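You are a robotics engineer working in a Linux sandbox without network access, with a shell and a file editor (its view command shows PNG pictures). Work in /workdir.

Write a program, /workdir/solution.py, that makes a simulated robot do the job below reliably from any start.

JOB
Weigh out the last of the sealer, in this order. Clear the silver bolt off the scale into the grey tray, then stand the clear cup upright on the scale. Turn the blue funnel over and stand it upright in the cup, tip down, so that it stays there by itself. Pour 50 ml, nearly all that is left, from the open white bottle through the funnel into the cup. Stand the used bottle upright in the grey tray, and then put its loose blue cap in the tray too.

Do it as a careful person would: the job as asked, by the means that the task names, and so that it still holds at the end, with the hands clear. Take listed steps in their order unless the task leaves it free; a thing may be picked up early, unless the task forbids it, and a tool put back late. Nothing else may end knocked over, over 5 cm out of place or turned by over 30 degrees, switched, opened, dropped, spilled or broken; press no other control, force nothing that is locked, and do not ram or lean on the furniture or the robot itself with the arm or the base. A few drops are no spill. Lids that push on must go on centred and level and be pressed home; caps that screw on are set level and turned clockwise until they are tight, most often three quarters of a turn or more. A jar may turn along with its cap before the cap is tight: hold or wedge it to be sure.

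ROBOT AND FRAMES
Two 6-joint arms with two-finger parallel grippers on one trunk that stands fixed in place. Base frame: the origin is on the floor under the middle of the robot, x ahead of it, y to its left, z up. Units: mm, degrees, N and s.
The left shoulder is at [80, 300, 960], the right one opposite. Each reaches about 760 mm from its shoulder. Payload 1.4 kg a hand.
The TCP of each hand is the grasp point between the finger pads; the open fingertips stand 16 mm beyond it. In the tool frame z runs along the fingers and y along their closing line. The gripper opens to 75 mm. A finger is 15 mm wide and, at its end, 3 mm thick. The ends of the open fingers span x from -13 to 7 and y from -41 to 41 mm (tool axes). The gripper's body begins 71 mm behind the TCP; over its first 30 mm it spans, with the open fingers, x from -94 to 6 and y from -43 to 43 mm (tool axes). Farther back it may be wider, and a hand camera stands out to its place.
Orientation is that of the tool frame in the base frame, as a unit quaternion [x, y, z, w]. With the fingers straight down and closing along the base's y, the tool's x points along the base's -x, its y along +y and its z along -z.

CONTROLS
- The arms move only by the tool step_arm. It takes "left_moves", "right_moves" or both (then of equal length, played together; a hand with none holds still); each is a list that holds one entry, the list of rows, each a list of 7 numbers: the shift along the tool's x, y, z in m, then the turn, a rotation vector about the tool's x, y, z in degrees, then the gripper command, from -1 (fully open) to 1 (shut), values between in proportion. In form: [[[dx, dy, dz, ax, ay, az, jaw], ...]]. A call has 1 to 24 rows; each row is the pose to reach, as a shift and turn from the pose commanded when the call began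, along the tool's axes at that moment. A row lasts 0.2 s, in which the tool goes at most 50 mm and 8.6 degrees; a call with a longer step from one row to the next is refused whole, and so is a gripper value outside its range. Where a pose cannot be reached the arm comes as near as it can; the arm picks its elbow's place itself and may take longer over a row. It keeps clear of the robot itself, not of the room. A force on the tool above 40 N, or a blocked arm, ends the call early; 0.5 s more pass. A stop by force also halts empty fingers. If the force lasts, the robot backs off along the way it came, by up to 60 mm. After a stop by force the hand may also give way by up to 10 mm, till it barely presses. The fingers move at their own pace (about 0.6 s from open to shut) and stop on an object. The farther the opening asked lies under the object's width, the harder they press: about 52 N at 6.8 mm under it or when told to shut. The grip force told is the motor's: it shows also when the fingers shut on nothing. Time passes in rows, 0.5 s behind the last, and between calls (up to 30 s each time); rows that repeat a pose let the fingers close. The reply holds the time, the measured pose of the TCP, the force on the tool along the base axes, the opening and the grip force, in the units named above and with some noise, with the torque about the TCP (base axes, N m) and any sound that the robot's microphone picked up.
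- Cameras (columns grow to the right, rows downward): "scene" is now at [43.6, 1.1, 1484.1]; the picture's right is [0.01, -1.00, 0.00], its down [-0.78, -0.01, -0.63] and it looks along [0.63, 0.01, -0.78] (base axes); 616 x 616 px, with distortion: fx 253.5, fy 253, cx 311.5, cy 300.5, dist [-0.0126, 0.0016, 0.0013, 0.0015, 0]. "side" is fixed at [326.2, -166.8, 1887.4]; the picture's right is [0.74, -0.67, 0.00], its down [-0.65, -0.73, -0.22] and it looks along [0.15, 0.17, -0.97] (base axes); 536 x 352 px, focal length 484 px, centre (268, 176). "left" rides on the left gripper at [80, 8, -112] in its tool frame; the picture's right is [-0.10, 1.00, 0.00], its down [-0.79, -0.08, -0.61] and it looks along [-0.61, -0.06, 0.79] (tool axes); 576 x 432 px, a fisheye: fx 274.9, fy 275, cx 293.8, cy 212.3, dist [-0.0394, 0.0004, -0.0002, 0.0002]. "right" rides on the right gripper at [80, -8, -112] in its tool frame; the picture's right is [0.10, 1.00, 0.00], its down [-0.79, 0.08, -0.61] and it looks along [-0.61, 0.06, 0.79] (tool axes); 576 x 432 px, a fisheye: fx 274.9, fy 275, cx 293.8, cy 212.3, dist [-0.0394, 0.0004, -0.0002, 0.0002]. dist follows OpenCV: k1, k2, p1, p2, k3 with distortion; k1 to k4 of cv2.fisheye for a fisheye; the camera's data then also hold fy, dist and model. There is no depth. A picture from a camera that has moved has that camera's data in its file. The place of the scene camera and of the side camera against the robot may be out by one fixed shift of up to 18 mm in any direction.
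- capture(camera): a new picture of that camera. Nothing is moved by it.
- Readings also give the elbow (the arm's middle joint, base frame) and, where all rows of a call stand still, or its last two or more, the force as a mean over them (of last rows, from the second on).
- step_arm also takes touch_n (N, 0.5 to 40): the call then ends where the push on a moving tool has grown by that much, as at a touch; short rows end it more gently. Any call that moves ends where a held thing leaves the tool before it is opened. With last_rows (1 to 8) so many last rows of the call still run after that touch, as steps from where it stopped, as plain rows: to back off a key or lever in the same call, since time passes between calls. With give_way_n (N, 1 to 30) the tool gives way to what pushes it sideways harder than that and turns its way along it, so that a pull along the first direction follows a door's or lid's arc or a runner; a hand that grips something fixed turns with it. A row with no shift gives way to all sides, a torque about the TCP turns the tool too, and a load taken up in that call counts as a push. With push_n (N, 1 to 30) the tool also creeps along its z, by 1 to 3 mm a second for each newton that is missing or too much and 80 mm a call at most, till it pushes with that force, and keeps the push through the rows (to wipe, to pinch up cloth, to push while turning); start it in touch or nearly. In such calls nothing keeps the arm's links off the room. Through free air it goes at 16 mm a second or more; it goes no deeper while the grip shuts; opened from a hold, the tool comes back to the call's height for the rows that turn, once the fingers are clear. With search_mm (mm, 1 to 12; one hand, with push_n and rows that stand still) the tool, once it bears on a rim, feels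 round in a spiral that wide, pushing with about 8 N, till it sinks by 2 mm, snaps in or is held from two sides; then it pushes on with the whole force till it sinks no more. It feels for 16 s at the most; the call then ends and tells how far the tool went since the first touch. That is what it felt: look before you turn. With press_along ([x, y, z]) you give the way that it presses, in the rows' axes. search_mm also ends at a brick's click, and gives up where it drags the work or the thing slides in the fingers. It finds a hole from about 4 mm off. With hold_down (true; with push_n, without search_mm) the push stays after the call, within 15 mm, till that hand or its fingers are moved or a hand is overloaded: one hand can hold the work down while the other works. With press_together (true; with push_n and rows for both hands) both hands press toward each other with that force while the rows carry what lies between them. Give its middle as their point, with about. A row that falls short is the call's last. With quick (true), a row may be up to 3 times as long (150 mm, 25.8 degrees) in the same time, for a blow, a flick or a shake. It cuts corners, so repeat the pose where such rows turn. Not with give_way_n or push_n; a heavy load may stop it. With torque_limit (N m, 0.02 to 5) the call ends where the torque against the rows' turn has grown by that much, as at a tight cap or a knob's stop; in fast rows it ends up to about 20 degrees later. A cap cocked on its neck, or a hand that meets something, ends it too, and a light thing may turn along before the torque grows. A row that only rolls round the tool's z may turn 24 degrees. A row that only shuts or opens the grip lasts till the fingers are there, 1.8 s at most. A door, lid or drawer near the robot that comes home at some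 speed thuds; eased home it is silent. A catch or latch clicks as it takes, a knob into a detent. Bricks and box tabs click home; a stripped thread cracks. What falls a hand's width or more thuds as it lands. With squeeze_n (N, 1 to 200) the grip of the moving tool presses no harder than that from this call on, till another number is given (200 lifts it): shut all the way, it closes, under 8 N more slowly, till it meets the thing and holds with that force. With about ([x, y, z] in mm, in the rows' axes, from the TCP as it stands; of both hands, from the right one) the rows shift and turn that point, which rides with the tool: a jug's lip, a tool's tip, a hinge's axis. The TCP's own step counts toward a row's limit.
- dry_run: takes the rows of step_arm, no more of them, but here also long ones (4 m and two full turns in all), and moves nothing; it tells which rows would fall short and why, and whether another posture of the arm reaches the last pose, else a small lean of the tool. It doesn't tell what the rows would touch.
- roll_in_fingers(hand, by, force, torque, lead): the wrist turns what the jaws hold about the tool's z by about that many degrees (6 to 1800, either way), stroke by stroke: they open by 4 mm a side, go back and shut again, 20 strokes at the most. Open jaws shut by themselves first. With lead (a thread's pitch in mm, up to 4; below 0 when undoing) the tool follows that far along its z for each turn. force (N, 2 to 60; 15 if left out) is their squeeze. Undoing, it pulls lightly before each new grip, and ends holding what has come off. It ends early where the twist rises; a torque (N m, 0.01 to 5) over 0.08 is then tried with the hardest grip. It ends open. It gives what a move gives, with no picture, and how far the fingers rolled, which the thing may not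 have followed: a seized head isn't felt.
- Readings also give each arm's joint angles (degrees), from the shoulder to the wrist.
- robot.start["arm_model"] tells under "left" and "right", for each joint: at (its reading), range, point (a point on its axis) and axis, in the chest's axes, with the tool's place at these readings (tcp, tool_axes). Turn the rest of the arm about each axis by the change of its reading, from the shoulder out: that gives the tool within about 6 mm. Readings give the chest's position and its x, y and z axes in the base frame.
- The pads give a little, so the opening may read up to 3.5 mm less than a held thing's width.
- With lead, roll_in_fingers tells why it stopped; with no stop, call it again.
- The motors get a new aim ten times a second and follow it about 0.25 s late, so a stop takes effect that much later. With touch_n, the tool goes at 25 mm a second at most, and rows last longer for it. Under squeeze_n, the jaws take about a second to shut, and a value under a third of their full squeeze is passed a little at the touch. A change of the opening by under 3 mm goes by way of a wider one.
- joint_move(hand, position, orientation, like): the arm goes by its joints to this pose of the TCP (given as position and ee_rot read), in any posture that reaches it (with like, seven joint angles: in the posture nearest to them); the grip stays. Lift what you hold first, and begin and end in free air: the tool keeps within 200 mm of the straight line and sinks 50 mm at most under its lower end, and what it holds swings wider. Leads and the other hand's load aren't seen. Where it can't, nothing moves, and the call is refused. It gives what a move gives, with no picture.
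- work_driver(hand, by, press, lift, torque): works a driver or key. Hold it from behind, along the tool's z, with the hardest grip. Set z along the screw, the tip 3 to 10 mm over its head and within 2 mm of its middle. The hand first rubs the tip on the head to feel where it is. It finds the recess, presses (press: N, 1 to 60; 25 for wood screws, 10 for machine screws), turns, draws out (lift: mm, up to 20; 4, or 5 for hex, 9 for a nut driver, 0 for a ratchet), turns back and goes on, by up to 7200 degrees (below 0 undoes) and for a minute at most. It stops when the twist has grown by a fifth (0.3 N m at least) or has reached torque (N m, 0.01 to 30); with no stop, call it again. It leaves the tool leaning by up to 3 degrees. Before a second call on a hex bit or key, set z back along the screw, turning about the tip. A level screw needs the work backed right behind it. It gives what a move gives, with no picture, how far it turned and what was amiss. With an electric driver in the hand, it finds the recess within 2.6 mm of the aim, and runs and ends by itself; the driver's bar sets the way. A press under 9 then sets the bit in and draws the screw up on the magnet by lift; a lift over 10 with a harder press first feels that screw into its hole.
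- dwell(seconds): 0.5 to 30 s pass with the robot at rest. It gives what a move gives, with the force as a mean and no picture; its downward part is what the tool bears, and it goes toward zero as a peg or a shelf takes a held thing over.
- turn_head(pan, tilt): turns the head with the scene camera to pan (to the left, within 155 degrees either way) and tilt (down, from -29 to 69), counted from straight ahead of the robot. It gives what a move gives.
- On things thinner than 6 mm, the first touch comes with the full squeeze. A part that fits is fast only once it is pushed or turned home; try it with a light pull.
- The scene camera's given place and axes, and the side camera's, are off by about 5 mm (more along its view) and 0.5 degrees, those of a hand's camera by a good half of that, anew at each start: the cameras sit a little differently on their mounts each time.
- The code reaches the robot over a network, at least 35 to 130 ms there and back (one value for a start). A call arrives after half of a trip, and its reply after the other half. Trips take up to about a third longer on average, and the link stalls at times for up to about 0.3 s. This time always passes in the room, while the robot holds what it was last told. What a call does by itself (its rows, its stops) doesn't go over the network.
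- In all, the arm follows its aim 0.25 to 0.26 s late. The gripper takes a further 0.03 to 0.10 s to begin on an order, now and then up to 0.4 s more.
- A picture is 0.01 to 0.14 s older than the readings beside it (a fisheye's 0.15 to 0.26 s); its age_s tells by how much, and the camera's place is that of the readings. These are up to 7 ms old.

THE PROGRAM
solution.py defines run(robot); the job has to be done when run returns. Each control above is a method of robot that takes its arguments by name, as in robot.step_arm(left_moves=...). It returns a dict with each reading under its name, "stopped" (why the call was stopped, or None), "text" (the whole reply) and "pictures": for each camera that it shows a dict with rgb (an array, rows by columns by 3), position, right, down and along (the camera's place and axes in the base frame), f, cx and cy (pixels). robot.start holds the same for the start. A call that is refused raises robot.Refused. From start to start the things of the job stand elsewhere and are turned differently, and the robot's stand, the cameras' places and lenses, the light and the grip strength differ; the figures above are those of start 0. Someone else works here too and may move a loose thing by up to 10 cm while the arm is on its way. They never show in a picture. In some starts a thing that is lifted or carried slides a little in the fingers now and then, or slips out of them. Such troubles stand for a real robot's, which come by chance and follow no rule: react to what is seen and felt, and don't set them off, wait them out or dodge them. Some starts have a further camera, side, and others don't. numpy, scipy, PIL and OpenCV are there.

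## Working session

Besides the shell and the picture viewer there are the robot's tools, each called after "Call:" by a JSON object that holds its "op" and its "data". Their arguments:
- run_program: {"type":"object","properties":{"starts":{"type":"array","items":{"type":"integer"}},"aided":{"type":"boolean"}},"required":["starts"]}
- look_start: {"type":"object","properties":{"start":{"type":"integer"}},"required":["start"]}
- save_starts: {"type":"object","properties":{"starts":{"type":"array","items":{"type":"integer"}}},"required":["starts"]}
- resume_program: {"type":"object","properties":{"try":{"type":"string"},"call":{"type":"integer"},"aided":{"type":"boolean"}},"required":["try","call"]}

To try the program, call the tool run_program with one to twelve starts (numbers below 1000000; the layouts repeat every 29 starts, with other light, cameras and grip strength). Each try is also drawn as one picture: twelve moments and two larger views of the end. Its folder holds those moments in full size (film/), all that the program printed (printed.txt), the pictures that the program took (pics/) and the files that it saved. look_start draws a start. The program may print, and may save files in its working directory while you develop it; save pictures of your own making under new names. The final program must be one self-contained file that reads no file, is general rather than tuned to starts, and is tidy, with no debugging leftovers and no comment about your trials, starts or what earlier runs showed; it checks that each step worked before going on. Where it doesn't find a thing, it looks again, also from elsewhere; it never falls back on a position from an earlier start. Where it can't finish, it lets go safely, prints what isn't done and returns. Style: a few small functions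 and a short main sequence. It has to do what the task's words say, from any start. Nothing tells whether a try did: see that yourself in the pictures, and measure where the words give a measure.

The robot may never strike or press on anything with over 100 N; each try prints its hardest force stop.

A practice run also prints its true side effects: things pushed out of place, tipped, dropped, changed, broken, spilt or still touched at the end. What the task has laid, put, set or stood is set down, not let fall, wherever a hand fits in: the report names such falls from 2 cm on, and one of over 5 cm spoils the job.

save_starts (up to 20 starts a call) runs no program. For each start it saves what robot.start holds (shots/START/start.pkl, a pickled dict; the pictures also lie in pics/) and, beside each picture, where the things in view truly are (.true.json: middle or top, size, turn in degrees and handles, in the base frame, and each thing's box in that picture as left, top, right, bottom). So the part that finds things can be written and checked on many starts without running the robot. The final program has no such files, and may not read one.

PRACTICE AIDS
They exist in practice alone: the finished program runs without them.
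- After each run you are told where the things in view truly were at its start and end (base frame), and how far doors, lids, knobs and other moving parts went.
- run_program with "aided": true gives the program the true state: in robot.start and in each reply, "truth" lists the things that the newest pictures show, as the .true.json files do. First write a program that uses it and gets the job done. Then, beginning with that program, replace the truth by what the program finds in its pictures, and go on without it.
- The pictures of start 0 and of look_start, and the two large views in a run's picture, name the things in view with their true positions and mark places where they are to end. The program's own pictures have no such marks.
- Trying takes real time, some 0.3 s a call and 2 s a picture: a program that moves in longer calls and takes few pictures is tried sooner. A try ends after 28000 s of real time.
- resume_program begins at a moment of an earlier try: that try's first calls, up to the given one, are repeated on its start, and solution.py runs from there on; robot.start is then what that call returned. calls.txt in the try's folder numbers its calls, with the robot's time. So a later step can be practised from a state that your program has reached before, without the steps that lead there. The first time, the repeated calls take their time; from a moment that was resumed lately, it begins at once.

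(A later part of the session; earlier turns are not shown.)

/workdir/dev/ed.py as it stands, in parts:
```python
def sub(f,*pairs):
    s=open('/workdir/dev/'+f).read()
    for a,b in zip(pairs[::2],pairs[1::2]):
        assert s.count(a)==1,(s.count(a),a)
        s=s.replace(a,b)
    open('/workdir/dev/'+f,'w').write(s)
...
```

```bash
cd /workdir/dev; cat p5_*.py p6_*.py
```

```text
# ---------------------------------------------------------------- keeping track of the things

SURE = {scale: .55, tray: .48, funnel: .45, bottle: .42, cap: .55, cup: .5, bolt: .36}
WHOLE_BENCH = list(product(range(300, 800, 100), range(-500, 500, 100)))
# Where an empty hand waits and looks on from: ahead, to its own side, height, and its turn toward the middle.
LOOKOUTS = [(340, 330, 1090, 30), (420, 210, 1100, 20), (330, 400, 1060, 55)]


def seated(yaw, lean=0, toward=0):
    """Pose of the funnel on its tip in the cup. From a lean of 7.5 degrees on, its cone rests on the rim."""
    tip = cup.T[:3, 3] + UP * (3.5 + lean / 10) - turn("z", toward)[:, 0] * max(lean - 7.5, 0) * 1.8
    return pose(tip, turn("z", toward) @ turn("y", lean) @ turn("z", yaw - toward) @ turn("x", 180)) @ pose(-UP * funnel.height)


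def whereabouts(thing):
    """Places to look for a thing: around where it last was, else on the scale for the bolt and all over for the rest."""
    if thing.T is None:
        return put(scale.T, square(40, 80)) if thing is bolt else WHOLE_BENCH
    return middle(thing) + square(100, 100)


def locate(thing, views, places):
    """Leave a thing at its likeliest pose at rest near any of places, and tell how well that is borne out."""
    if thing is bolt:
        return fit_bolt(views, [place[:2] + shift[:2] for place in np.array(places) for shift in square(25, 50)])
    if thing is funnel and thing.T is not None and tilt(thing.T) > 150 and on_top(scale, middle(thing)):
        poses = [seated(bearing(thing.T[:3, 0]), lean, toward) for lean in (1, 8, 13, 18) for toward in range(0, 360, 20)]
        fit = best_fit(views, thing, [T for view in views for T in scan(view, thing, poses, square(6, 3))[:2]], spread((5, 5, 1), 4))
        if fit > .8 * SURE[thing]:
            return fit
    yaws = {scale: range(-138, -40, 8), tray: np.arange(0, 180, 7.5), funnel: range(0, 360, 20)}
    poses = [resting(thing, place, yaw) for place in places for yaw in yaws.get(thing, [0])]
    found = [T for view in views[:1 if len(places) > 30 else 3] for T in scan(view, thing, poses, square(49, 7) if thing in yaws else square(48, 4))]
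    return best_fit(views, thing, [resting(thing, T[:3, 3], bearing(T[:3, 0])) for T in found])


def search(thing, views, places):
    """Look for a thing near any of places; it stays as it was unless it is clearly seen. Tell whether it is."""
    was, load = thing.T, [x for x in known() if thing in (scale, tray) and thing.T is not None and rests(x, thing)]
    fit = locate(thing, views, places)
    expected = was is not None and size(middle(thing) - put(was, UP * thing.height / 2)) < 15
    if fit < SURE[thing] * (.7 if expected else 1):
        thing.T = was
        return False
    if thing is tray and was is not None and thing.T[:3, 0] @ was[:3, 0] < 0:
        thing.T = moved(thing.T, 0, UP * 180)
    for x in load if load and size(between(was, thing.T)[0]) > 15 else ():
        x.T = thing.T @ inv(was) @ x.T
    thing.lost = False
    return True


def in_doubt(thing, views):
    """Whether pictures show the place of a thing without bearing it out well."""
    fit, shown = support(views, thing)
    return shown > .3 and fit < SURE[thing]


class Bench:
    """The robot with its two arms and its cameras."""

    def __init__(self, robot):
        self.robot, self.left, self.right = robot, Arm(robot, "left"), Arm(robot, "right")
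        self.left.other, self.right.other = self.right, self.left
        self.arms, self.head = (self.left, self.right), None
        self.tare, self.poured, self.begun = None, 0, []

    def rest_pose(self, arm, lookout=LOOKOUTS[0]):
        (x, y, z, inward), side = lookout, np.sign(arm.base[1])
        return pose((x, y * side, z), aim(-inward * side, 58))

    def park(self, lookout=LOOKOUTS[0]):
        for arm in self.arms:
            if not arm.held and size(between(arm.T, self.rest_pose(arm, lookout))[0]) > 45:
                arm.travel(self.rest_pose(arm, lookout))
                arm.open(75)

    def holder(self, thing):
        return next((arm for arm in self.arms if arm.held is thing), None)

    def landmarks(self):
        return [thing for thing in known() if not (thing.lost or thing is bolt or self.holder(thing))]

    def overview(self):
        view = View(self.robot.capture(camera="scene")["pictures"]["scene"])
        view.T = view.T if self.head is None else self.head
        for arm in self.arms:
            for part in arm.parts(arm.T, arm.gap):
                view.cover(view.open, part)
        return view

    def wake(self):
        """Raise the hands, find everything, and bring the three cameras into agreement."""
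        for arm in self.arms:
            rest = self.rest_pose(arm)
            arm.follow([arm.T, moved(arm.T, UP * 45, (0, -4, 0)), pose((*arm.T[:2, 3], 1060), aim(0, 65)), rest], 35)
        for pan, nod in ((0, 55), (20, 45), (-20, 62)):
            self.robot.turn_head(pan=pan, tilt=nod)
            top = self.overview()
            if search(scale, [top], WHOLE_BENCH):
                break
        else:
            raise Trouble("the scale was not found")
        for thing in (funnel, bottle, tray, cap, cup):
            search(thing, [top], WHOLE_BENCH)
        things, hands = self.landmarks(), [arm.view() for arm in self.arms]
        adjust([top], things, {top: spread(15, .6), **dict.fromkeys(things, 25 * SLIDING)}, (2, 1.5, 1, 1))
        for arm, view in zip(self.arms, hands):
            arm.calibrate(view)
            align(arm.unveil(view), things, view.doubt)
        doubts = adjust([top, *hands], things, {**dict.fromkeys([top, *hands], spread(8, 1)), **dict.fromkeys(things, SLIDING),
                                                scale: spread(0, 0)})
        self.head = top.T
        for arm, view in zip(self.arms, hands):
            arm.learn(view, doubts[view])
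        for box, offset in MACHINES.items():
            box.T = pose(scale.T[:3, 3] + offset)
        for thing in (tray, bolt):
            search(thing, [top, *hands], whereabouts(thing))

    def survey(self):
        """Take the empty hands out of the way and look for what is not where it was, from more places if need be."""
        loose = [thing for thing in THINGS if not self.holder(thing)]
        for lookout in LOOKOUTS:
            self.park(lookout)
            views = [self.overview()]
            unsure = [thing for thing in loose if thing.lost or thing is not bolt and in_doubt(thing, views)]
            views += [self.look(arm) for arm in self.arms if unsure]
            for thing in unsure:
                if not search(thing, views, whereabouts(thing)) and thing.lost:
                    search(thing, views, WHOLE_BENCH)
            if not any(thing.lost for thing in loose):
                return
        raise Trouble("not found: " + ", ".join(thing.name for thing in loose if thing.lost))

    def look(self, arm, *watched):
        """Correct the pose of a hand, of what is held and of the things it sees; the watched ones have to be there."""
        view = arm.unveil(arm.view())
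        guess = view.T
        align(view, self.landmarks(), view.doubt)
        for thing in watched:
            self.keep_in_sight(thing, view)
        sound = [thing for thing in self.landmarks() if support([view], thing)[0] > .7 * SURE[thing]]
        free = {view: view.doubt, **{thing: SLIDING / (8 if thing in watched else 150) for thing in sound}}
        arm.learn(view, adjust([view], sound, free, (2.5, 2, 1.5, 1, 1), {view: guess})[view])
        for holder in self.arms:
            if holder.held:
                self.check_load(holder, view)
        return view

    def keep_in_sight(self, thing, view):
        """Follow a thing that someone may have moved."""
        if thing is bolt:
            sight = view.T[:3, 3] - middle(bolt)
            if rests(bolt, tray):
                search(bolt, [view], [middle(bolt)])
            elif sight[2] > .45 * size(sight):
                bolt.lost = not search(bolt, [view], whereabouts(bolt))
        elif in_doubt(thing, [view]):
            views = [self.overview(), view]
            thing.lost = not search(thing, views, whereabouts(thing)) and support(views, thing)[0] < .7 * SURE[thing]
        if thing.lost:
            raise Trouble(f"the {thing.name} is out of sight")

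    def check_load(self, arm, view):
        """See how a thing sits in the fingers, where it may have slid."""
        thing, fits = arm.held, []
        for doubt, reaches, cost in ((spread(3, 1.5), (3, 2, 1.5, 1), 0), (spread(25, 25), (12, 9, 6, 4, 3, 2, 1.5, 1), .06)):
            thing.T = arm.T @ inv(arm.grip)
            if thing in (funnel, bottle, cup) and size(between(view.T, thing.T)[0]) < 300:
                adjust([view], [thing], {thing: doubt}, reaches)
            fits.append((support([view], thing)[0] - cost, thing.T))
        thing.T = max(fits, key=lambda x: x[0])[1]
        arm.grip = inv(thing.T) @ arm.T


# ---------------------------------------------------------------- picking and placing

TOP_MERIT = 250


def backed(T, mm):
    return T @ pose((0, 0, -mm))


def merit(arm, T, gap, load=None, ignore=(), ways=()):
    """How good a tool pose is for reach and for room, with the shifts that lead to it; below 0 it will not do."""
    poses = [T] + [moved(T, way) for way in ways]
    reach, room = min(arm.slack(T) - 3, *map(arm.slack, poses[1:] + [moved(T, UP * 50)])), 15
    for P in poses:
        if min(reach, room) >= 0:
            room = min(room, arm.room(P, gap, load, ignore, landing=True) - 5)
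    return -1 if min(reach, room) < 0 else TOP_MERIT - max(12 - reach, 0) - (15 - room) ** 2 / 5


def best(options, what):
    """The option with the highest merit among (merit, option)."""
    value, option = max(options, key=lambda x: x[0], default=(-1, None))
    if value < 0:
        raise Trouble(f"no room or no reach {what}")
    return option


Grip = namedtuple("Grip", "cost T opening widths standoff")


def grips(arm, thing):
    """Ways to take a thing at rest."""
    x, y, _ = place = middle(thing)
    floor, ahead = floor_at(place), arm.heading(place)
    if thing is bolt:
        along = bearing(thing.T[:3, 2])
        x, y, _ = put(thing.T, UP * 26)
        return [Grip(abs(pitch - 60) / 5 + abs(skew) + 12 * (side % 2),
                     pose((*(place[:2] if side % 2 else (x, y)), floor + 17.5), aim(along + 90 * side + skew, pitch)),
                     *((75, (50, 62)) if side % 2 else (36, (5, 21))), 45)
                for side in range(4) for pitch in range(42, 80, 6) for skew in ((0,) if side % 2 else (-15, 0, 15))]
    height, pitches, opening, widths, standoff = {
        cup: (48, (55, 50, 60, 45, 65, 40), 75, (52, 70), 65), funnel: (98, (40, 45, 35, 50, 30), 45, (7, 18), 60),
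        bottle: (75, (26, 22, 30, 34), 75, (58, 69), 65), cap: (18, (66, 74, 58, 82, 50), 60, (27, 36), 45)}[thing]
    return [Grip(2 * rank + abs(swing) / 10, pose((x, y, floor + height), aim(ahead + swing, pitch)), opening, widths, standoff)
            for rank, pitch in enumerate(pitches) for swing in range(-60, 61, 15)]


def landing(arm, thing, grip, width, spots):
    """The best (merit, pose of the thing) for putting a thing held by grip down at one of spots, each (cost, place)."""
    heading, gap = bearing((resting(thing, spots[0][1], 0) @ grip)[:3, 2]), release_gap(width)
    options = [(cost + abs(swing) / 10, resting(thing, place, arm.heading(place) + swing - heading))
               for cost, place in spots for swing in range(-75, 76, 15)]
    found = (-1, thing.T)
    for cost, P in sorted(((cost + crowding(thing, P), P) for cost, P in options), key=lambda x: x[0]):
        T = P @ grip
        value = TOP_MERIT
        if value - cost > found[0]:
            value = merit(arm, T, gap, (thing, grip), ways=[UP * 30, UP * 60])
        if value - cost > found[0]:
            value = min(value, merit(arm, backed(T, 55), gap, ignore=[thing], ways=[25 * T[:3, 2]]))
            found = max(found, (value - cost, P), key=lambda x: x[0])
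    return found


def choose_grip(arm, thing, spots=None):
    """The best grip for a thing, such that it can then be put down at one of spots."""
    options = sorted(((merit(arm, g.T, g.opening, ignore=[thing], ways=[-g.standoff * g.T[:3, 2]]) - g.cost, g)
                      for g in grips(arm, thing)), key=lambda x: -x[0])
    options = [(value, g) for value, g in options if value >= 0]
    if spots:
        kinds = {(round(g.T[2, 2], 2), g.opening): (value, g) for value, g in options[::-1]}
        ends = [(value, landing(arm, thing, inv(thing.T) @ g.T, np.mean(g.widths), spots(arm, thing))[0], g) for value, g in kinds.values()]
        options = [(value + end, g) for value, end, g in ends if end >= 0]
    return best(options, f"for the {arm.side} hand to move the {thing.name}")


def release_gap(width):
    return min(width + 14, 75)


def pick(bench, arm, thing, spots=None):
    """Take a thing, looking again and again on the way in case it is no longer where it was."""
    for _ in range(5):
        grip, place, axis = choose_grip(arm, thing, spots), middle(thing), thing.T[:3, 2]
        arm.opening, before = grip.opening, backed(grip.T, grip.standoff)
        for move, T in ((arm.travel, moved(before, UP * max(80, .7 * thing.height))), (arm.glide, before), (arm.glide, backed(grip.T, 6))):
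            move(moved(T, middle(thing) - place))
            bench.look(arm, thing)
            if size(middle(thing) - place) > 12 or size(np.cross(axis, thing.T[:3, 2])) > .15:
                break
        else:
            arm.settle(moved(grip.T, middle(thing) - place))
            arm.close_on(thing, grip.widths, SQUEEZE[thing])
            arm.glide(moved(arm.target, UP * 30), 10)
            return
    raise Trouble(f"the {thing.name} keeps moving")


SQUEEZE = {bolt: 35, cup: 20, funnel: 35, bottle: 35, cap: 25}


def set_down(bench, arm, spots, *watched):
    """Put what the hand holds down at the best of its spots, let go, draw back and see that it is there."""
    thing = arm.held
    for looks in range(4):
        T = best([landing(arm, thing, arm.grip, arm.gap, spots(arm, thing))], f"to put the {thing.name} down") @ arm.grip
        above = moved(T, UP * 60)
        if looks and (size(between(arm.T, above)) < (15, 10)).all():
            break
        arm.travel(above)
        bench.look(arm, *watched)
    arm.glide(above)
    arm.settle(moved(T, UP * 10), 2)
    arm.glide(moved(T, -UP), 5)
    arm.open(release_gap(arm.gap))
    thing.T = resting(thing, middle(thing), bearing(thing.T[:3, 2 if thing is bolt else 0]))
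    arm.glide(backed(arm.target, 55))
    arm.glide(moved(arm.target, UP * 40))
    bench.look(arm, thing)


TRAY_GRID = np.array(list(product(range(-65, 66, 13), range(-39, 40, 13), [0])))
TRAY_PLAN = {}


def rehearse(arm, thing, places):
    """Imagine a thing put down at the best of these places in the tray, and tell the merit of that."""
    holds = [arm.grip] if arm.held is thing else {round(g.T[2, 2], 2): inv(thing.T) @ g.T for g in grips(arm, thing)}.values()
    spots = [(0, put(tray.T, place)) for place in places]
    value, thing.T = max((landing(arm, thing, hold, 2 * thing.radius(10), spots) for hold in holds), key=lambda x: x[0])
    return value


def share_tray(arm):
    """Plan the places in the tray that leave most room to put down the bottle and, beside it, the cap."""
    was, top = (bottle.T, cap.T), 0
    for place in product((-50, 50, -38, 38, -13, 13), (-24, 24), [0]):
        value = rehearse(arm, bottle, [place])
        if value + TOP_MERIT > top + 3:
            value += rehearse(arm, cap, [p for p in TRAY_GRID if size(p - place) > 80 and not (p % 26).any()])
            if value > top:
                top = value
                TRAY_PLAN.update({thing: put(inv(tray.T), thing.T[:3, 3]) for thing in (bottle, cap)})
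        bottle.T, cap.T = was


def crowding(thing, T):
    """How much the bolt at T would be in the way of the things that go into the tray after it."""
    gaps = [size((put(T, thing.skin) - put(tray.T, place))[:, :2]).min() for place in TRAY_PLAN.values() if thing is bolt]
    return sum(min(max(52 - gap, 0) ** 2 / 5, 80) for gap in gaps)


def tray_spots(arm, thing):
    weight = 1 if thing is bottle else .1
    return [(weight * size(place - TRAY_PLAN.get(thing, place)), put(tray.T, place)) for place in TRAY_GRID]


def pan_spots(arm, thing):
    """The cup goes about in the middle of the pan; the bolt to its near right, where either hand can reach it."""
    return [(0, put(scale.T, (35, -35, 0) if thing is bolt else (12, 4, 0)))]


def bench_spots(arm, thing):
    """Places on the bare bench, the better the nearer they are to the front of the scale."""
    places = [np.array([x, y, BENCH]) for x in range(340, 580, 40) for y in range(-280, 281, 40)]
    return [(size(place - put(scale.T, (0, -170, 0))) / 4, place) for place in places
            if not (on_top(scale, place, -60) or on_top(tray, place, -60))]


def take(bench, arm, thing, spots=None):
    """Get a thing into a hand; where that cannot reach it, it is first put within reach."""
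    if not bench.holder(thing) and not can_move(arm, thing, spots):
        helper = arm if can_move(arm, thing, bench_spots) else arm.other
        relay = pan_spots if thing is bolt and on_top(scale, middle(bolt)) else bench_spots
        pick(bench, helper, thing, relay)
        set_down(bench, helper, relay)
        bench.park()
    if not bench.holder(thing):
        pick(bench, arm, thing, spots)
    return bench.holder(thing)


def can_move(arm, thing, spots):
    try:
        return bool(choose_grip(arm, thing, spots))
    except Trouble:
        return False


# ---------------------------------------------------------------- the steps of the job

def stow(bench, thing):
    set_down(bench, take(bench, bench.right, thing, tray_spots), tray_spots, tray)


def clear_bolt(bench):
    share_tray(bench.right)
    stow(bench, bolt)


def stow_bottle(bench):
    share_tray(bench.right)
    stow(bench, bottle)


def stow_cap(bench):
    stow(bench, cap)


def stand_cup(bench):
    set_down(bench, take(bench, bench.left, cup, pan_spots), pan_spots, scale)


PINCH = pose((51, 0, 11), turn("y", -32) @ turn("z", -90) @ turn("y", -38))


def pass_funnel(bench):
    """The left hand, holding the spout, turns the funnel's mouth to the right hand, which pinches the rim."""
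    left, right = bench.arms
    offers = [pose((470, 90, 990), aim(-105, -170, spin)) @ pose(-UP * 50) @ left.grip for spin in range(0, 360, 10)]
    left.travel(max(offers, key=left.slack))
    bench.look(left)
    pinch = max((pose(axes=turn("z", a)) @ PINCH for a in range(40, 321, 10)), key=lambda P: right.slack(funnel.T @ P))
    right.opening = 36
    right.travel(backed(funnel.T @ pinch, 60))
    for standoff in (40, 0):
        bench.look(right)
        right.settle(backed(funnel.T @ pinch, standoff), 2)
    right.close_on(funnel, (2, 12), SQUEEZE[funnel])
    left.open(45)
    left.glide(backed(left.target, 60))
    bench.look(right)
    bench.park()


def over_cup(arm, yaw, height):
    """Tool pose with the funnel's tip this high over its seat. Higher up it leans toward the hand, to spare the arm's reach."""
    across = turn("z", bearing((seated(yaw) @ arm.grip)[:3, 2]))[:, 1]
    spout = moved(seated(yaw) @ pose(UP * funnel.height), UP * height, -across * max(height - 15, 0) / 6)
    return spout @ pose(-UP * funnel.height) @ arm.grip


def seat_funnel(bench):
    """Stand the funnel on its tip in the middle of the cup."""
    arm = bench.right
    yaw = best([(min(merit(arm, over_cup(arm, yaw, height), 50, ignore=[funnel]) for height in (0, 45, 95))
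                 + arm.slack(over_cup(arm, yaw, 0)) / 10, yaw) for yaw in range(0, 360, 5)], "to put the funnel in the cup")
    arm.travel(over_cup(arm, yaw, 95))
    for height, within in ((80, 3), (15, 2.5), (5, 1)):
        bench.look(arm, cup)
        arm.settle(over_cup(arm, yaw, height), within)
    arm.glide(over_cup(arm, yaw, 0), 3)
    arm.open(16)
    arm.open(50)
    arm.glide(backed(arm.target, 50), 8)
    funnel.lost = True


def stand_funnel(bench):
    if take(bench, bench.left, funnel) is bench.left:
        pass_funnel(bench)
    seat_funnel(bench)


def tip(axes, by):
    """A bottle's axes after tipping it further by so many degrees."""
    return Rotation.from_rotvec(turn("z", bearing(axes[:, 2]))[:, 1] * by, degrees=True).as_matrix() @ axes


def pouring(arm, axes, height):
    """Tool pose that holds the bottle with these axes and its mouth this high over the funnel's."""
    return pose(funnel.T[:3, 3] + UP * height, axes) @ pose(-UP * (bottle.height + 8)) @ arm.grip


def plan_pour(arm):
    """The axes of the level bottle, and the least height of its mouth, that leave the arm free to tip it."""
    options = []
    for swing, spin in product(range(50, 151, 10), range(-110, -29, 10)):
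        level = aim(arm.heading(middle(funnel)) + swing, 0, spin - bearing(arm.grip[:3, 2]))
        for height in range(50, 105, 10):
            poses = [pouring(arm, tip(level, by), height + lift) for by, lift in ((22, 0), (10, 0), (-2, 0), (-25, 45))]
            reach = min(map(arm.slack, poses))
            if reach > 2 and min(arm.room(T, arm.gap, (bottle, arm.grip)) for T in poses) > 22:
                options.append((100 - height + 2 * min(reach, 10), (level, height)))
                break
    return best(options, "to pour")


def reading_places(arm):
    """Poses from which a free hand's camera sees the scale's display."""
    poses = [pose(put(scale.T, (*DISPLAY, 205)) - turn("z", heading)[:, 0] * away, aim(heading, 62))
             for away in (150, 200, 260) for heading in (-65, -85, -45)]
    return [T for T in poses if arm.slack(T) > 3 and arm.room(T, arm.gap) > 25]


def weigh(bench):
    """Read the scale till two pictures agree, moving the free hand about if need be."""
    readings = []
    for T in reading_places(bench.left)[::-1] + [bench.rest_pose(bench.left)]:
        for arm in (bench.right, bench.left) * 2:
            readings.append(read_display(bench.look(arm)))
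            if readings[-1] is not None and readings[-1] in readings[:-1]:
                return readings[-1]
        bench.left.travel(T)
    raise Trouble("the scale's display is not legible")


def pour(bench):
    """Tip the bottle in ever smaller steps till the scale has gained the dose."""
    arm = take(bench, bench.right, bottle, tray_spots)
    bench.look(arm)
    level, height = plan_pour(arm)
    print("pour", bearing(level[:, 2]) - arm.heading(middle(funnel)), height)
    arm.travel(pouring(arm, tip(level, -25), height + 45))
    bench.look(arm, cup, funnel)
    try:
        for lift in (25, 0):
            arm.settle(pouring(arm, tip(level, -6), height + lift), 4)
        for T in reading_places(bench.left)[:1]:
            bench.left.travel(T)
        for _ in range(25):
            grams = weigh(bench)
            bench.tare = grams if bench.tare is None else bench.tare
            bench.poured = grams - bench.tare
            if bench.poured >= DOSE or tilt(bottle.T) > 122:
                break
            by = np.clip((DOSE - bench.poured) / 6, 1, 3)
            arm.settle(pouring(arm, tip((arm.target @ inv(arm.grip))[:3, :3], by), height), 7)
            bench.robot.dwell(seconds=1.5)
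    finally:
        arm.follow([arm.target, pouring(arm, tip(level, -2), height + 15), pouring(arm, tip(level, -25), height + 45)], 15)
    print("poured", bench.poured)


DOSE = 50


def to_do(bench):
    """The steps that are not done, in their order, going by what was last seen: (words, thing, step)."""
    def placed(thing, box):
        return not (thing.lost or box.lost or bench.holder(thing)) and rests(thing, box)

    steps = [("clear the bolt into the tray", bolt, clear_bolt, placed(bolt, tray)),
             ("stand the cup on the scale", cup, stand_cup, placed(cup, scale) and tilt(cup.T) < 10),
             ("stand the funnel in the cup", funnel, stand_funnel, placed(funnel, scale) and tilt(funnel.T) > 158),
             (f"pour {DOSE} ml", bottle, pour, bench.poured >= DOSE - 2),
             ("stand the bottle in the tray", bottle, stow_bottle, placed(bottle, tray) and tilt(bottle.T) < 10),
             ("put the cap in the tray", cap, stow_cap, placed(cap, tray))]
    return [step[:3] for step in steps if not step[3]]


def attempt(bench, step, tries=1):
    """Do a step and tell whether it went through; after a mishap, free the empty hands and lift both clear."""
    for _ in range(tries):
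        try:
            step(bench)
            return True
        except (Trouble, bench.robot.Refused) as trouble:
            print("Trouble:", trouble)
        for arm in bench.arms:
            for move in (arm.view, arm.draw_back):
                with suppress(Trouble, bench.robot.Refused):
                    move()
    return False


def free_hands(bench, keep=None):
    for arm in bench.arms:
        if arm.held not in (None, keep):
            set_down(bench, arm, bench_spots)
    bench.park()


def work(bench):
    """Look the bench over and do the first step that is not done, till none is left or one keeps failing."""
    bench.survey()
    while to_do(bench) and bench.begun.count(to_do(bench)[0]) < 5:
        bench.begun.append(to_do(bench)[0])
        _, thing, step = bench.begun[-1]
        free_hands(bench, keep=thing)
        attempt(bench, step)
        bench.survey()


def run(robot):
    bench = Bench(robot)
    if attempt(bench, Bench.wake, 2):
        attempt(bench, work, 3)
        attempt(bench, free_hands, 2)
    for words, _, _ in to_do(bench):
        print("Not done:", words)
```

```bash
cd /workdir/dev; cat d_log.py build.py mock.py ev.py ed.py pv.py
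```

```text
# ================================================================ development only
import pickle, traceback, time, base64, builtins
np.set_printoptions(precision=1, suppress=True, linewidth=200)
NAMES = {scale: 'kitchen scale', tray: 'scrap tray', funnel: 'funnel', bottle: 'laminate sealer bottle', cap: 'lid', cup: 'mixing cup', bolt: 'bolt'}
SPY = [None]; FITS = {}
LOUD = [False]
def trace(*a):
    with open('trace.txt', 'a') as f: builtins.print('[%d]' % (len(SPY[0].log) - 1 + SPY[0].first), *a, file=None if LOUD[0] else f)
def print(*a):
    trace(*a)
    if a[0] not in ('read', 'pour') and not LOUD[0]: builtins.print('[%d]' % (len(SPY[0].log) - 1 + SPY[0].first), *a)
class Spy:
    def __init__(s, robot):
        s.r, s.start, s.Refused, s.log, s.truth, s.first = robot, robot.start, robot.Refused, [('start', {}, dict(robot.start))], {}, 0
        s.all = {t['name']: t for t in robot.start.get('truth') or []}
    def __getattr__(s, name):
        def f(**k):
            try: r = getattr(s.r, name)(**k)
            except s.Refused as e:
                print('REFUSED', name, e); raise
            s.log.append((name, k, dict(r)))
            for t in r.get('truth') or []:
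                o = s.all.get(t['name']); s.all[t['name']] = t
                if o and t['name'] in NAMES.values() and abs(np.r_[np.subtract(o['centre'], t['centre']), o['tilt'] - t['tilt']]).max() > 1: trace('      true', t['name'], np.array(t['centre']), 'tilt', t['tilt'], 'yaw', t['yaw'])
            if name == 'capture': s.truth = {t['name']: t for t in r.get('truth') or []}
            if r.get('stopped'): print('STOP', r['stopped'])
            elif 'sound' in r.get('text', '') or 'heard' in r.get('text', ''): print('SOUND', [l for l in r['text'].splitlines() if 'sound' in l or 'heard' in l])
            return r
        return f
def OFFSET():
    t = SPY[0].all.get('kitchen scale'); return middle(scale) - t['centre'] if t and scale.T is not None else np.zeros(3)
_locate = locate
def locate(t, views, places):
    f = _locate(t, views, places); tt = SPY[0].all.get(NAMES[t])
    trace('locate', t.name, len(views), len(places), '%.2f' % f, tt and put(t.T, (10.5 * (t is funnel), 0, t.height / 2)) - tt['centre'] - OFFSET(), tt and t is bolt and round((bearing(t.T[:3, 2]) - tt['yaw'] + 90) % 360 - 90))
    return f
def overlay(v, k=1.5):
    im = cv2.resize(v.lens["rgb"], None, fx=k, fy=k, interpolation=cv2.INTER_CUBIC)
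    for t in known():
        rows, _ = in_sight(v, t)
        if not len(rows): continue
        uv, n, off, w = nearest_edges(v, rows, 1.3)
        for u, x in zip((uv + .5) * k - .5, w): cv2.circle(im, tuple(np.round(u).astype(int)), 1, (0, 200, 0) if x > .4 else (255, 0, 0), -1)
    return im
def report(view, tag, n):
    cv2.imwrite('ov_%03d.jpg' % n, overlay(view)[:, :, ::-1])
    out = []; FITS[n] = (view.T, np.packbits(view.open), {t.name: t.T for t in known()})
    for t in known():
        f, sh = support([view], t); tt = SPY[0].truth.get(NAMES[t])
        if sh > .1: out.append('%s %.2f/%.1f' % (t.name[:3], f, sh) + (' (%.0f %.0f %.0f)' % tuple(put(t.T, (10.5 * (t is funnel), 0, t.height / 2)) - tt['centre'] - OFFSET()) + (' t%.0f/%.0f' % (tilt(t.T), tt['tilt']) if t is not bolt and (tt['tilt'] or tilt(t.T) > .5) else '') if tt else ''))
    trace(tag, '; '.join(out))
_look = Bench.look
def look_(self, arm, *a, **k):
    LAST[:] = []
    try: return _look(self, arm, *a, **k)
    finally:
        if LAST: report(LAST[0], 'look %s err %s %s gap %.1f' % (arm.side[0], *between(arm.reading, arm.T), arm.gap), LAST[1])
LAST = []; _unveil = Arm.unveil
def unveil_(s, view): LAST[:] = view, len(SPY[0].log) - 1 + SPY[0].first; return _unveil(s, view)
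Arm.unveil = unveil_
_settle = Arm.settle
def settle_(s, T, *a):
    n = len(SPY[0].log); _settle(s, T, *a); trace('settle', a, len(SPY[0].log) - n, *between(T, s.T))
Arm.settle = settle_
_follow = Arm.follow
def follow_(s, P, *a): _follow(s, P, *a); trace('moved', *between(P[-1], s.T))
Arm.follow = follow_
Bench.look = look_
def dump_state(bench, name):
    st = dict(things={t.name: t.T for t in [*THINGS, *MACHINES]}, lost={t.name: t.lost for t in THINGS}, plan={t.name: p for t, p in TRAY_PLAN.items()}, bench={k: v for k, v in vars(bench).items() if k not in ('robot', 'left', 'right', 'arms', 'begun')},
              arms=[{k: (v.name if isinstance(v, Thing) else v) for k, v in vars(a).items() if k not in ('robot', 'other')} for a in bench.arms], call=len(SPY[0].log) - 1 + SPY[0].first, step=name)
    pickle.dump(st, open('state_%s.pkl' % name, 'wb')); pickle.dump(st, open('state_%d.pkl' % st['call'], 'wb'))
    trace('==', name, 'cpu %.0f' % time.process_time())
def load_state(robot, st):
    bench = Bench.__new__(Bench); bench.robot = robot; vars(bench).update(st['bench'], begun=[])
    bench.arms = bench.left, bench.right = Arm.__new__(Arm), Arm.__new__(Arm)
    by = {t.name: t for t in [*THINGS, *MACHINES]}
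    for n, T in st['things'].items():
        if n in by: by[n].T = T
    for n, l in st['lost'].items(): by[n].lost = l
    TRAY_PLAN.update({by[n]: p for n, p in st['plan'].items()})
    for a, o, d in zip(bench.arms, bench.arms[::-1], st['arms']):
        vars(a).update(d); a.robot, a.other, a.held = robot, o, by.get(d['held'])
    return bench
def spied(f):
    def g(bench, *a, **k):
        dump_state(bench, f.__name__); return f(bench, *a, **k)
    g.__name__, g.__doc__ = f.__name__, f.__doc__
    return g
for _n in 'clear_bolt stand_cup stand_funnel seat_funnel pour stow_bottle stow_cap'.split():
    if _n in globals(): globals()[_n] = spied(globals()[_n])
_run = run
RESUME = None
def run(robot):
    spy = SPY[0] = Spy(robot)
    try:
        if RESUME:
            st = pickle.loads(base64.b64decode(RESUME[0])); spy.first = st['call']; bench = load_state(spy, st)
            for n in RESUME[1]: globals()[n](bench)
        else: _run(spy)
    except Exception: builtins.print(traceback.format_exc())
    finally:
        for _, _, r in spy.log:
            for p in (r.get('pictures') or {}).values():
                if isinstance(p['rgb'], np.ndarray) and p['rgb'].ndim == 3: p['rgb'] = cv2.imencode('.png', p['rgb'])[1]
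        pickle.dump(spy.log, open('log.pkl', 'wb')); pickle.dump((spy.first, FITS), open('fits.pkl', 'wb'))
        print('end cpu %.0f' % time.process_time())
import sys,glob,base64
s=''.join(open(f).read() for f in sorted(glob.glob('/workdir/dev/p[0-9]_*.py')))
a=sys.argv[1:]
if a!=['final']:
    s+=open('/workdir/dev/d_log.py').read()
    if a:
        r,_,n=a[0].partition('.')
        st=open(glob.glob(f'/workdir/runs/{int(r):03d}_start{n or "*"}/state_{a[1]}.pkl')[0],'rb').read()
        import pickle; print('call',pickle.loads(st)['call'])
        steps=[x for x in a[2:] if not x.endswith('.py')] or a[1:2]
        for x in a[2:]:
            if x.endswith('.py'): s+=open(x).read()
        s+=f'\nRESUME = ({base64.b64encode(st)!r}, {steps!r})\n'
open('/workdir/solution.py','w').write(s)
import glob,sys,time
exec(compile(''.join(open(f).read() for f in sorted(glob.glob('p[0-9]_*.py'))),'sol','exec'))
from tr import *
np.set_printoptions(precision=0,suppress=True,linewidth=200)
NAMES={scale:'kitchen scale',tray:'scrap tray',funnel:'funnel',bottle:'laminate sealer bottle',cap:'lid',cup:'mixing cup',bolt:'bolt'}
def tpose(t):
    T=pose([*t["centre"][:2], t["foot_top_z"][0]], turn("z", t["yaw"])) @ pose([-10.5 * (t["name"] == "funnel"), 0, 0])
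    return T@pose((-29,0,8.5),turn('y',90)) if t['name']=='bolt' else T
class Mock:
    class Refused(Exception): pass
    def __init__(s,n):
        s.start=start(n); s.n=n; s.T={c:pose(s.start[c+'_position'],Rotation.from_quat(s.start[c+'_ee_rot']).as_matrix()) for c in ('left','right')}; s.gap={'left':75,'right':75}; s.calls=0; s.rows=0; s.minslack=99
    def reply(s):
        r={'stopped':None,'text':''}
        for c,T in s.T.items(): r.update({c+'_position':T[:3,3].copy(),c+'_ee_rot':Rotation.from_matrix(T[:3,:3]).as_quat(),c+'_finger_gap':s.gap[c]})
        return r
    def step_arm(s,left_moves=None,right_moves=None,**k):
        c='left' if left_moves else 'right'; rows=np.array((left_moves or right_moves)[0]); T0=P=s.T[c]; s.calls+=1; s.rows+=len(rows)
        for r in rows:
            T=T0@moved(np.eye(4),r[:3]*1000,r[3:6]); d,a=between(P,T); assert size(d)<50 and size(a)<8.6,(d,a); P=T
            arm=getattr(B[0],c); sl=arm.slack(T)
            if sl<-1: print('   slack',c,sl,T[:3,3])
            if arm.held is bottle and hasattr(s,'tilts'): s.tilts.append(tilt(T@inv(arm.grip)))
        s.T[c]=T; s.gap[c]=(1-r[6])*37.5 if r[6]<1 else s.gap[c]
        return s.reply()
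    def dwell(s,seconds): return s.reply()
    def turn_head(s,**k): return s.reply()
B=[None]
def wake(self):
    B[0]=self
    for arm in self.arms: arm.follow([arm.T, moved(arm.T, UP * 45, (0, -4, 0)), pose((*arm.T[:2, 3], 1060), aim(0, 65)), self.rest_pose(arm)], 35)
    tt=truth(self.robot.n)
    for t in THINGS: t.T,t.lost=tpose(tt[NAMES[t]]),False
    for box, offset in MACHINES.items(): box.T = pose(scale.T[:3, 3] + offset)
Bench.wake=wake; Bench.look=lambda s,a,*w:None; search=lambda t,*a:not setattr(t,'lost',False); Bench.survey=lambda s:(s.park(),setattr(funnel,'lost',False)); Bench.overview=lambda s:None; Arm.view=lambda s:None
def look_(s,arm,*w):
    if s.right.held is not bottle: return
    v=View(arm.robot.start['pictures'][arm.side]); v.T=arm.T@arm.mount; v.side=arm.side; return arm.unveil(v)
Bench.look=look_
def read_display(v):
    digits.T=scale.T; e=v.T[:3,3]-put(scale.T,(*DISPLAY,18)); o=(in_sight(v,digits)[1],size(e),np.degrees(np.arcsin(e[2]/size(e))))
    g=int(42+np.interp(tilt(bottle.T),[94.5,98,101,104,107,116],[0,25,38,47,52,59])); ok=o[0]==1 and o[1]<480
    s=v.side[0].upper()+'%.1f/%.0f/%.0f'%o
    if (g>=92 or not ok and v.side=='left') and s not in OUT: OUT.append(s)
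    return g if ok else None
oc=Arm.close_on
def close_on(s,thing,widths,squeeze):
    s.robot.gap[s.side]=np.mean(widths); oc(s,thing,widths,squeeze); OUT.append(f'{s.side[0]}:{thing.name} p{tilt(s.T)-90:.0f} w{s.gap:.0f} r{s.room(s.T,s.gap,ignore=[thing],landing=True):.0f} s{s.slack(s.T):.0f}')
Arm.close_on=close_on
oo=Arm.open
def open_(s,o):
    t=s.held; oo(s,o)
    if t: OUT.append(f'-> r{s.room(s.T,s.gap,ignore=[t],landing=True):.0f} s{s.slack(s.T):.0f}'+(str(put(inv(tray.T),middle(t))[:2]) if on_top(tray,middle(t)) else '')+';')
Arm.open=open_
if __name__=='__main__':
  import builtins
  for n in eval(sys.argv[1]):
    OUT=[]; print=lambda *a:OUT.append(' '.join(str(round(x)) if isinstance(x,float) else str(x) for x in a)) if a[0]!='==' else None
    m=Mock(n); t0=time.time()
    try: run(m)
    except Trouble as e: OUT.append('TROUBLE '+str(e))
    builtins.print(n,' '.join(OUT),m.calls,m.rows,'%.0fs'%(time.time()-t0),flush=True)
# events of aided runs: movements of things that are not gripped, grips and releases
import sys,glob,pickle,re,numpy as np
S={'kitchen scale':'scale','scrap tray':'tray','funnel':'funnel','laminate sealer bottle':'bottle','lid':'cap','mixing cup':'cup','bolt':'bolt'}
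r,_,st=sys.argv[1].partition('.')
for d in sorted(glob.glob(f'/workdir/runs/{int(r):03d}_start{st or "*"}')):
    L=pickle.load(open(d+'/log.pkl','rb')); first=pickle.load(open(d+'/fits.pkl','rb'))[0]; cur={}; out=[]; shut={'left':None,'right':None}
    steps={int(a):b for a,b in re.findall(r'\[(\d+)\] == (\w+)',open(d+'/trace.txt').read())}
    for i,(n,k,rep) in enumerate(L,first):
        was=dict(shut)
        for s in shut:
            if s+'_moves' in k:
                if k[s+'_moves'][0][-1][6]<1: shut[s]=None
                elif not shut[s]: shut[s]=min(cur,key=lambda x:np.linalg.norm(cur[x][:3]-rep[s+'_position'])+200*(x in('scale','tray'))); out.append('%s+%s(%.0f)'%(s[0],shut[s],rep[s+'_finger_gap']))
        for t in rep.get('truth') or []:
            if t['name'] not in S: continue
            x=S[t['name']]; p=np.r_[t['centre'],t['tilt']]
            if x in cur and abs(p-cur[x]).max()<=1.5: continue
            if x in cur and not(x in was.values() and x in shut.values()): out.append('[%d]%s%s%s'%(i,x,'v' if x in was.values() else '',str((p-cur[x])[:3].astype(int).tolist()).replace(' ',''))+(' t%d>%d'%(cur[x][3],p[3]) if abs(p-cur[x])[3]>1 else ''))
            cur[x]=p
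        if i in steps: out.append('|'+steps[i].upper())
    print(d[-8:],' '.join(out),'END funnel',cur['funnel'][3],'cup',cur['cup'][:2]-cur['scale'][:2],'\n')
def sub(f,*pairs):
    s=open('/workdir/dev/'+f).read()
    for a,b in zip(pairs[::2],pairs[1::2]):
        assert s.count(a)==1,(s.count(a),a)
        s=s.replace(a,b)
    open('/workdir/dev/'+f,'w').write(s)
def swap(f,start,end,new):
    s=open('/workdir/dev/'+f).read()
    assert s.count(start)==1,start
    i=s.index(start); j=s.index(end,i+1) if end else len(s)
    open('/workdir/dev/'+f,'w').write(s[:i]+new+s[j:])
# python3 pv.py 11.4:25 11.7:51 ...  raw pictures from logs
import sys,glob,pickle,cv2
from view import sheet
C={}
def get(a):
    run,n=a.split(':'); r,_,st=run.partition('.')
    d=glob.glob(f'/workdir/runs/{int(r):03d}_start{st or "*"}')[0]
    if n[-1]=='o': return cv2.resize(cv2.imread(f'{d}/ov_{int(n[:-1]):03d}.jpg')[:,:,::-1],None,fx=2/3,fy=2/3,interpolation=cv2.INTER_AREA)
    if run not in C: C[run]=pickle.load(open(d+'/log.pkl','rb')),pickle.load(open(d+'/fits.pkl','rb'))[0]
    L,first=C[run]; return cv2.imdecode(list(L[int(n)-first][2]['pictures'].values())[0]['rgb'],1)
A=sys.argv[1:]; sheet([get(a) for a in A],min(3,len(A)),labels=A,scale=.85 if len(A)>2 else 1.2)
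```

```bash
cd /workdir/dev; python3 - <<'E'
from ed import *
sub('p5_look.py','bolt: .36}','bolt: .32}')
E
export OMP_NUM_THREADS=1; (timeout 500 python3 mock.py "[18,7,4,26,3,5]" > o1 2>&1 &  timeout 500 python3 mock.py "[2,6,10,12,15,21]" > o2 2>&1; wait); cat o1 o2; python3 build.py
```

```text
18 l:bolt p54 w13 r14 s27 -> r12 s45; r:bolt p42 w56 r19 s23 -> r4 s33[-25. -24.]; l:cup p50 w61 r51 s48 -> r42 s35; l:funnel p40 w12 r60 s73 r:funnel p11 w7 r23 s48 -> r21 s47; -> r29 s30; r:bottle p26 w64 r30 s22 pour 110 90 R0.0/319/45 L1.0/365/42 poured 51 -> r20 s67[-37.  28.]; r:cap p58 w32 r20 s64 -> r10 s56[53.  3.]; 185 797 21s
7 l:bolt p60 w13 r19 s48 -> r11 s54; r:bolt p42 w13 r20 s27 -> r3 s62[-2. 15.]; l:cup p55 w61 r51 s42 -> r42 s47; l:funnel p40 w12 r60 s63 r:funnel p12 w7 r23 s47 -> r21 s47; -> r27 s39; r:bottle p26 w64 r30 s50 pour 70 70 R0.8/325/64 L1.0/365/42 poured 50 -> r11 s61[-53.  28.]; r:cap p58 w32 r20 s74 -> r9 s27[49. 15.]; 183 802 15s
4 r:bolt p42 w13 r19 s24 -> r5 s35[25. 37.]; l:cup p55 w61 r51 s31 -> r43 s65; l:funnel p40 w12 r60 s51 r:funnel p12 w7 r24 s47 -> r21 s47; -> r28 s64; r:bottle p26 w64 r31 s18 pour 70 60 R0.3/329/66 L1.0/364/42 poured 51 -> r21 s35[ 38. -28.]; r:cap p58 w32 r20 s64 -> r11 s38[-51.  -3.]; 152 706 23s
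26 l:bolt p42 w13 r11 s29 -> r12 s70; r:bolt p48 w13 r19 s34 -> r3 s75[55. 39.]; l:cup p55 w61 r51 s45 -> r42 s37; l:funnel p40 w12 r60 s64 r:funnel p12 w7 r24 s48 -> r22 s47; -> r28 s60; r:bottle p26 w64 r30 s23 pour 70 60 R0.5/323/68 L1.0/365/42 poured 51 -> r12 s65[-11.  26.]; r:cap p50 w32 r21 s55 -> r1 s72[ 55. -12.]; 176 791 25s
3 r:bolt p66 w13 r19 s32 -> r8 s34[-53.  28.]; l:cup p55 w61 r51 s39 -> r42 s46; l:funnel p40 w12 r60 s53 r:funnel p12 w7 r24 s48 -> r23 s47; -> r28 s75; r:bottle p26 w64 r29 s18 pour 60 60 R0.7/323/70 L1.0/404/37 poured 50 -> r9 s56[-53. -24.]; r:cap p58 w32 r21 s46 -> r13 s71[37. 28.]; 151 692 23s
5 r:bolt p48 w13 r19 s32 -> r13 s66[ 3. 12.]; l:cup p55 w61 r51 s45 -> r42 s37; l:funnel p40 w12 r60 s64 r:funnel p12 w7 r24 s48 -> r22 s47; -> r28 s60; r:bottle p26 w64 r30 s19 pour 70 60 R0.4/324/68 L1.0/365/42 poured 51 -> r20 s56[-37. -27.]; r:cap p58 w32 r20 s65 -> r7 s47[54. 12.]; 153 700 25s
2 r:bolt p42 w13 r10 s15 -> r3 s48[-11.  -3.]; l:cup p45 w61 r50 s45 -> r42 s36; l:funnel p40 w12 r60 s72 r:funnel p11 w7 r23 s48 -> r22 s47; -> r28 s44; r:bottle p26 w64 r30 s20 pour 80 70 R0.8/332/64 L1.0/364/42 poured 51 -> r12 s67[-51.  24.]; r:cap p58 w32 r20 s74 -> r9 s26[ 39. -28.]; 154 708 14s
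6 r:bolt p48 w13 r19 s41 -> r9 s62[  2. -16.]; l:cup p55 w61 r51 s45 -> r42 s37; l:funnel p40 w12 r60 s64 r:funnel p12 w7 r24 s48 -> r22 s47; -> r28 s60; r:bottle p26 w64 r30 s21 pour 70 60 R0.4/326/68 L1.0/365/42 poured 51 -> r11 s60[ 52. -28.]; r:cap p58 w32 r20 s65 -> r5 s53[-51. -29.]; 152 695 19s
10 r:bolt p54 w13 r19 s27 -> r3 s47[-24.  27.]; l:cup p55 w61 r51 s45 -> r42 s37; l:funnel p40 w12 r60 s64 r:funnel p12 w7 r24 s48 -> r22 s47; -> r28 s60; r:bottle p30 w64 r35 s31 pour 70 60 R0.5/317/69 L1.0/365/42 poured 50 -> r8 s41[-51. -24.]; r:cap p66 w32 r20 s66 -> r11 s56[54. 15.]; 151 697 16s
12 r:bolt p48 w13 r19 s25 -> r12 s41[15. 11.]; l:cup p45 w61 r50 s45 -> r42 s36; l:funnel p40 w12 r60 s72 r:funnel p11 w7 r23 s48 -> r22 s47; -> r28 s44; r:bottle p26 w64 r30 s31 pour 80 70 R0.7/333/65 L1.0/364/42 poured 51 -> r18 s66[-38.  11.]; r:cap p66 w32 r20 s60 -> r5 s31[ 54. -41.]; 155 710 13s
15 r:bolt p60 w13 r19 s41 -> r7 s68[ -0. -29.]; l:cup p55 w61 r51 s34 -> r43 s57; l:funnel p40 w12 r60 s51 r:funnel p12 w7 r24 s48 -> r22 s47; -> r28 s71; r:bottle p26 w64 r30 s20 pour 60 60 R0.6/321/69 L1.0/366/42 poured 50 -> r12 s54[ 51. -28.]; r:cap p58 w32 r21 s54 -> r13 s34[-51. -16.]; 148 711 24s
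21 l:bolt p48 w56 r19 s19 -> r12 s72; r:bolt p54 w13 r19 s27 -> r13 s57[-2. 16.]; l:cup p55 w61 r51 s42 -> r42 s47; l:funnel p40 w12 r60 s63 r:funnel p12 w7 r23 s47 -> r21 s47; -> r28 s50; r:bottle p26 w64 r30 s19 pour 70 70 R0.8/325/65 L1.0/365/42 poured 50 -> r11 s59[-52.  28.]; r:cap p50 w32 r21 s64 -> r8 s59[37.  3.]; 179 793 17s
```

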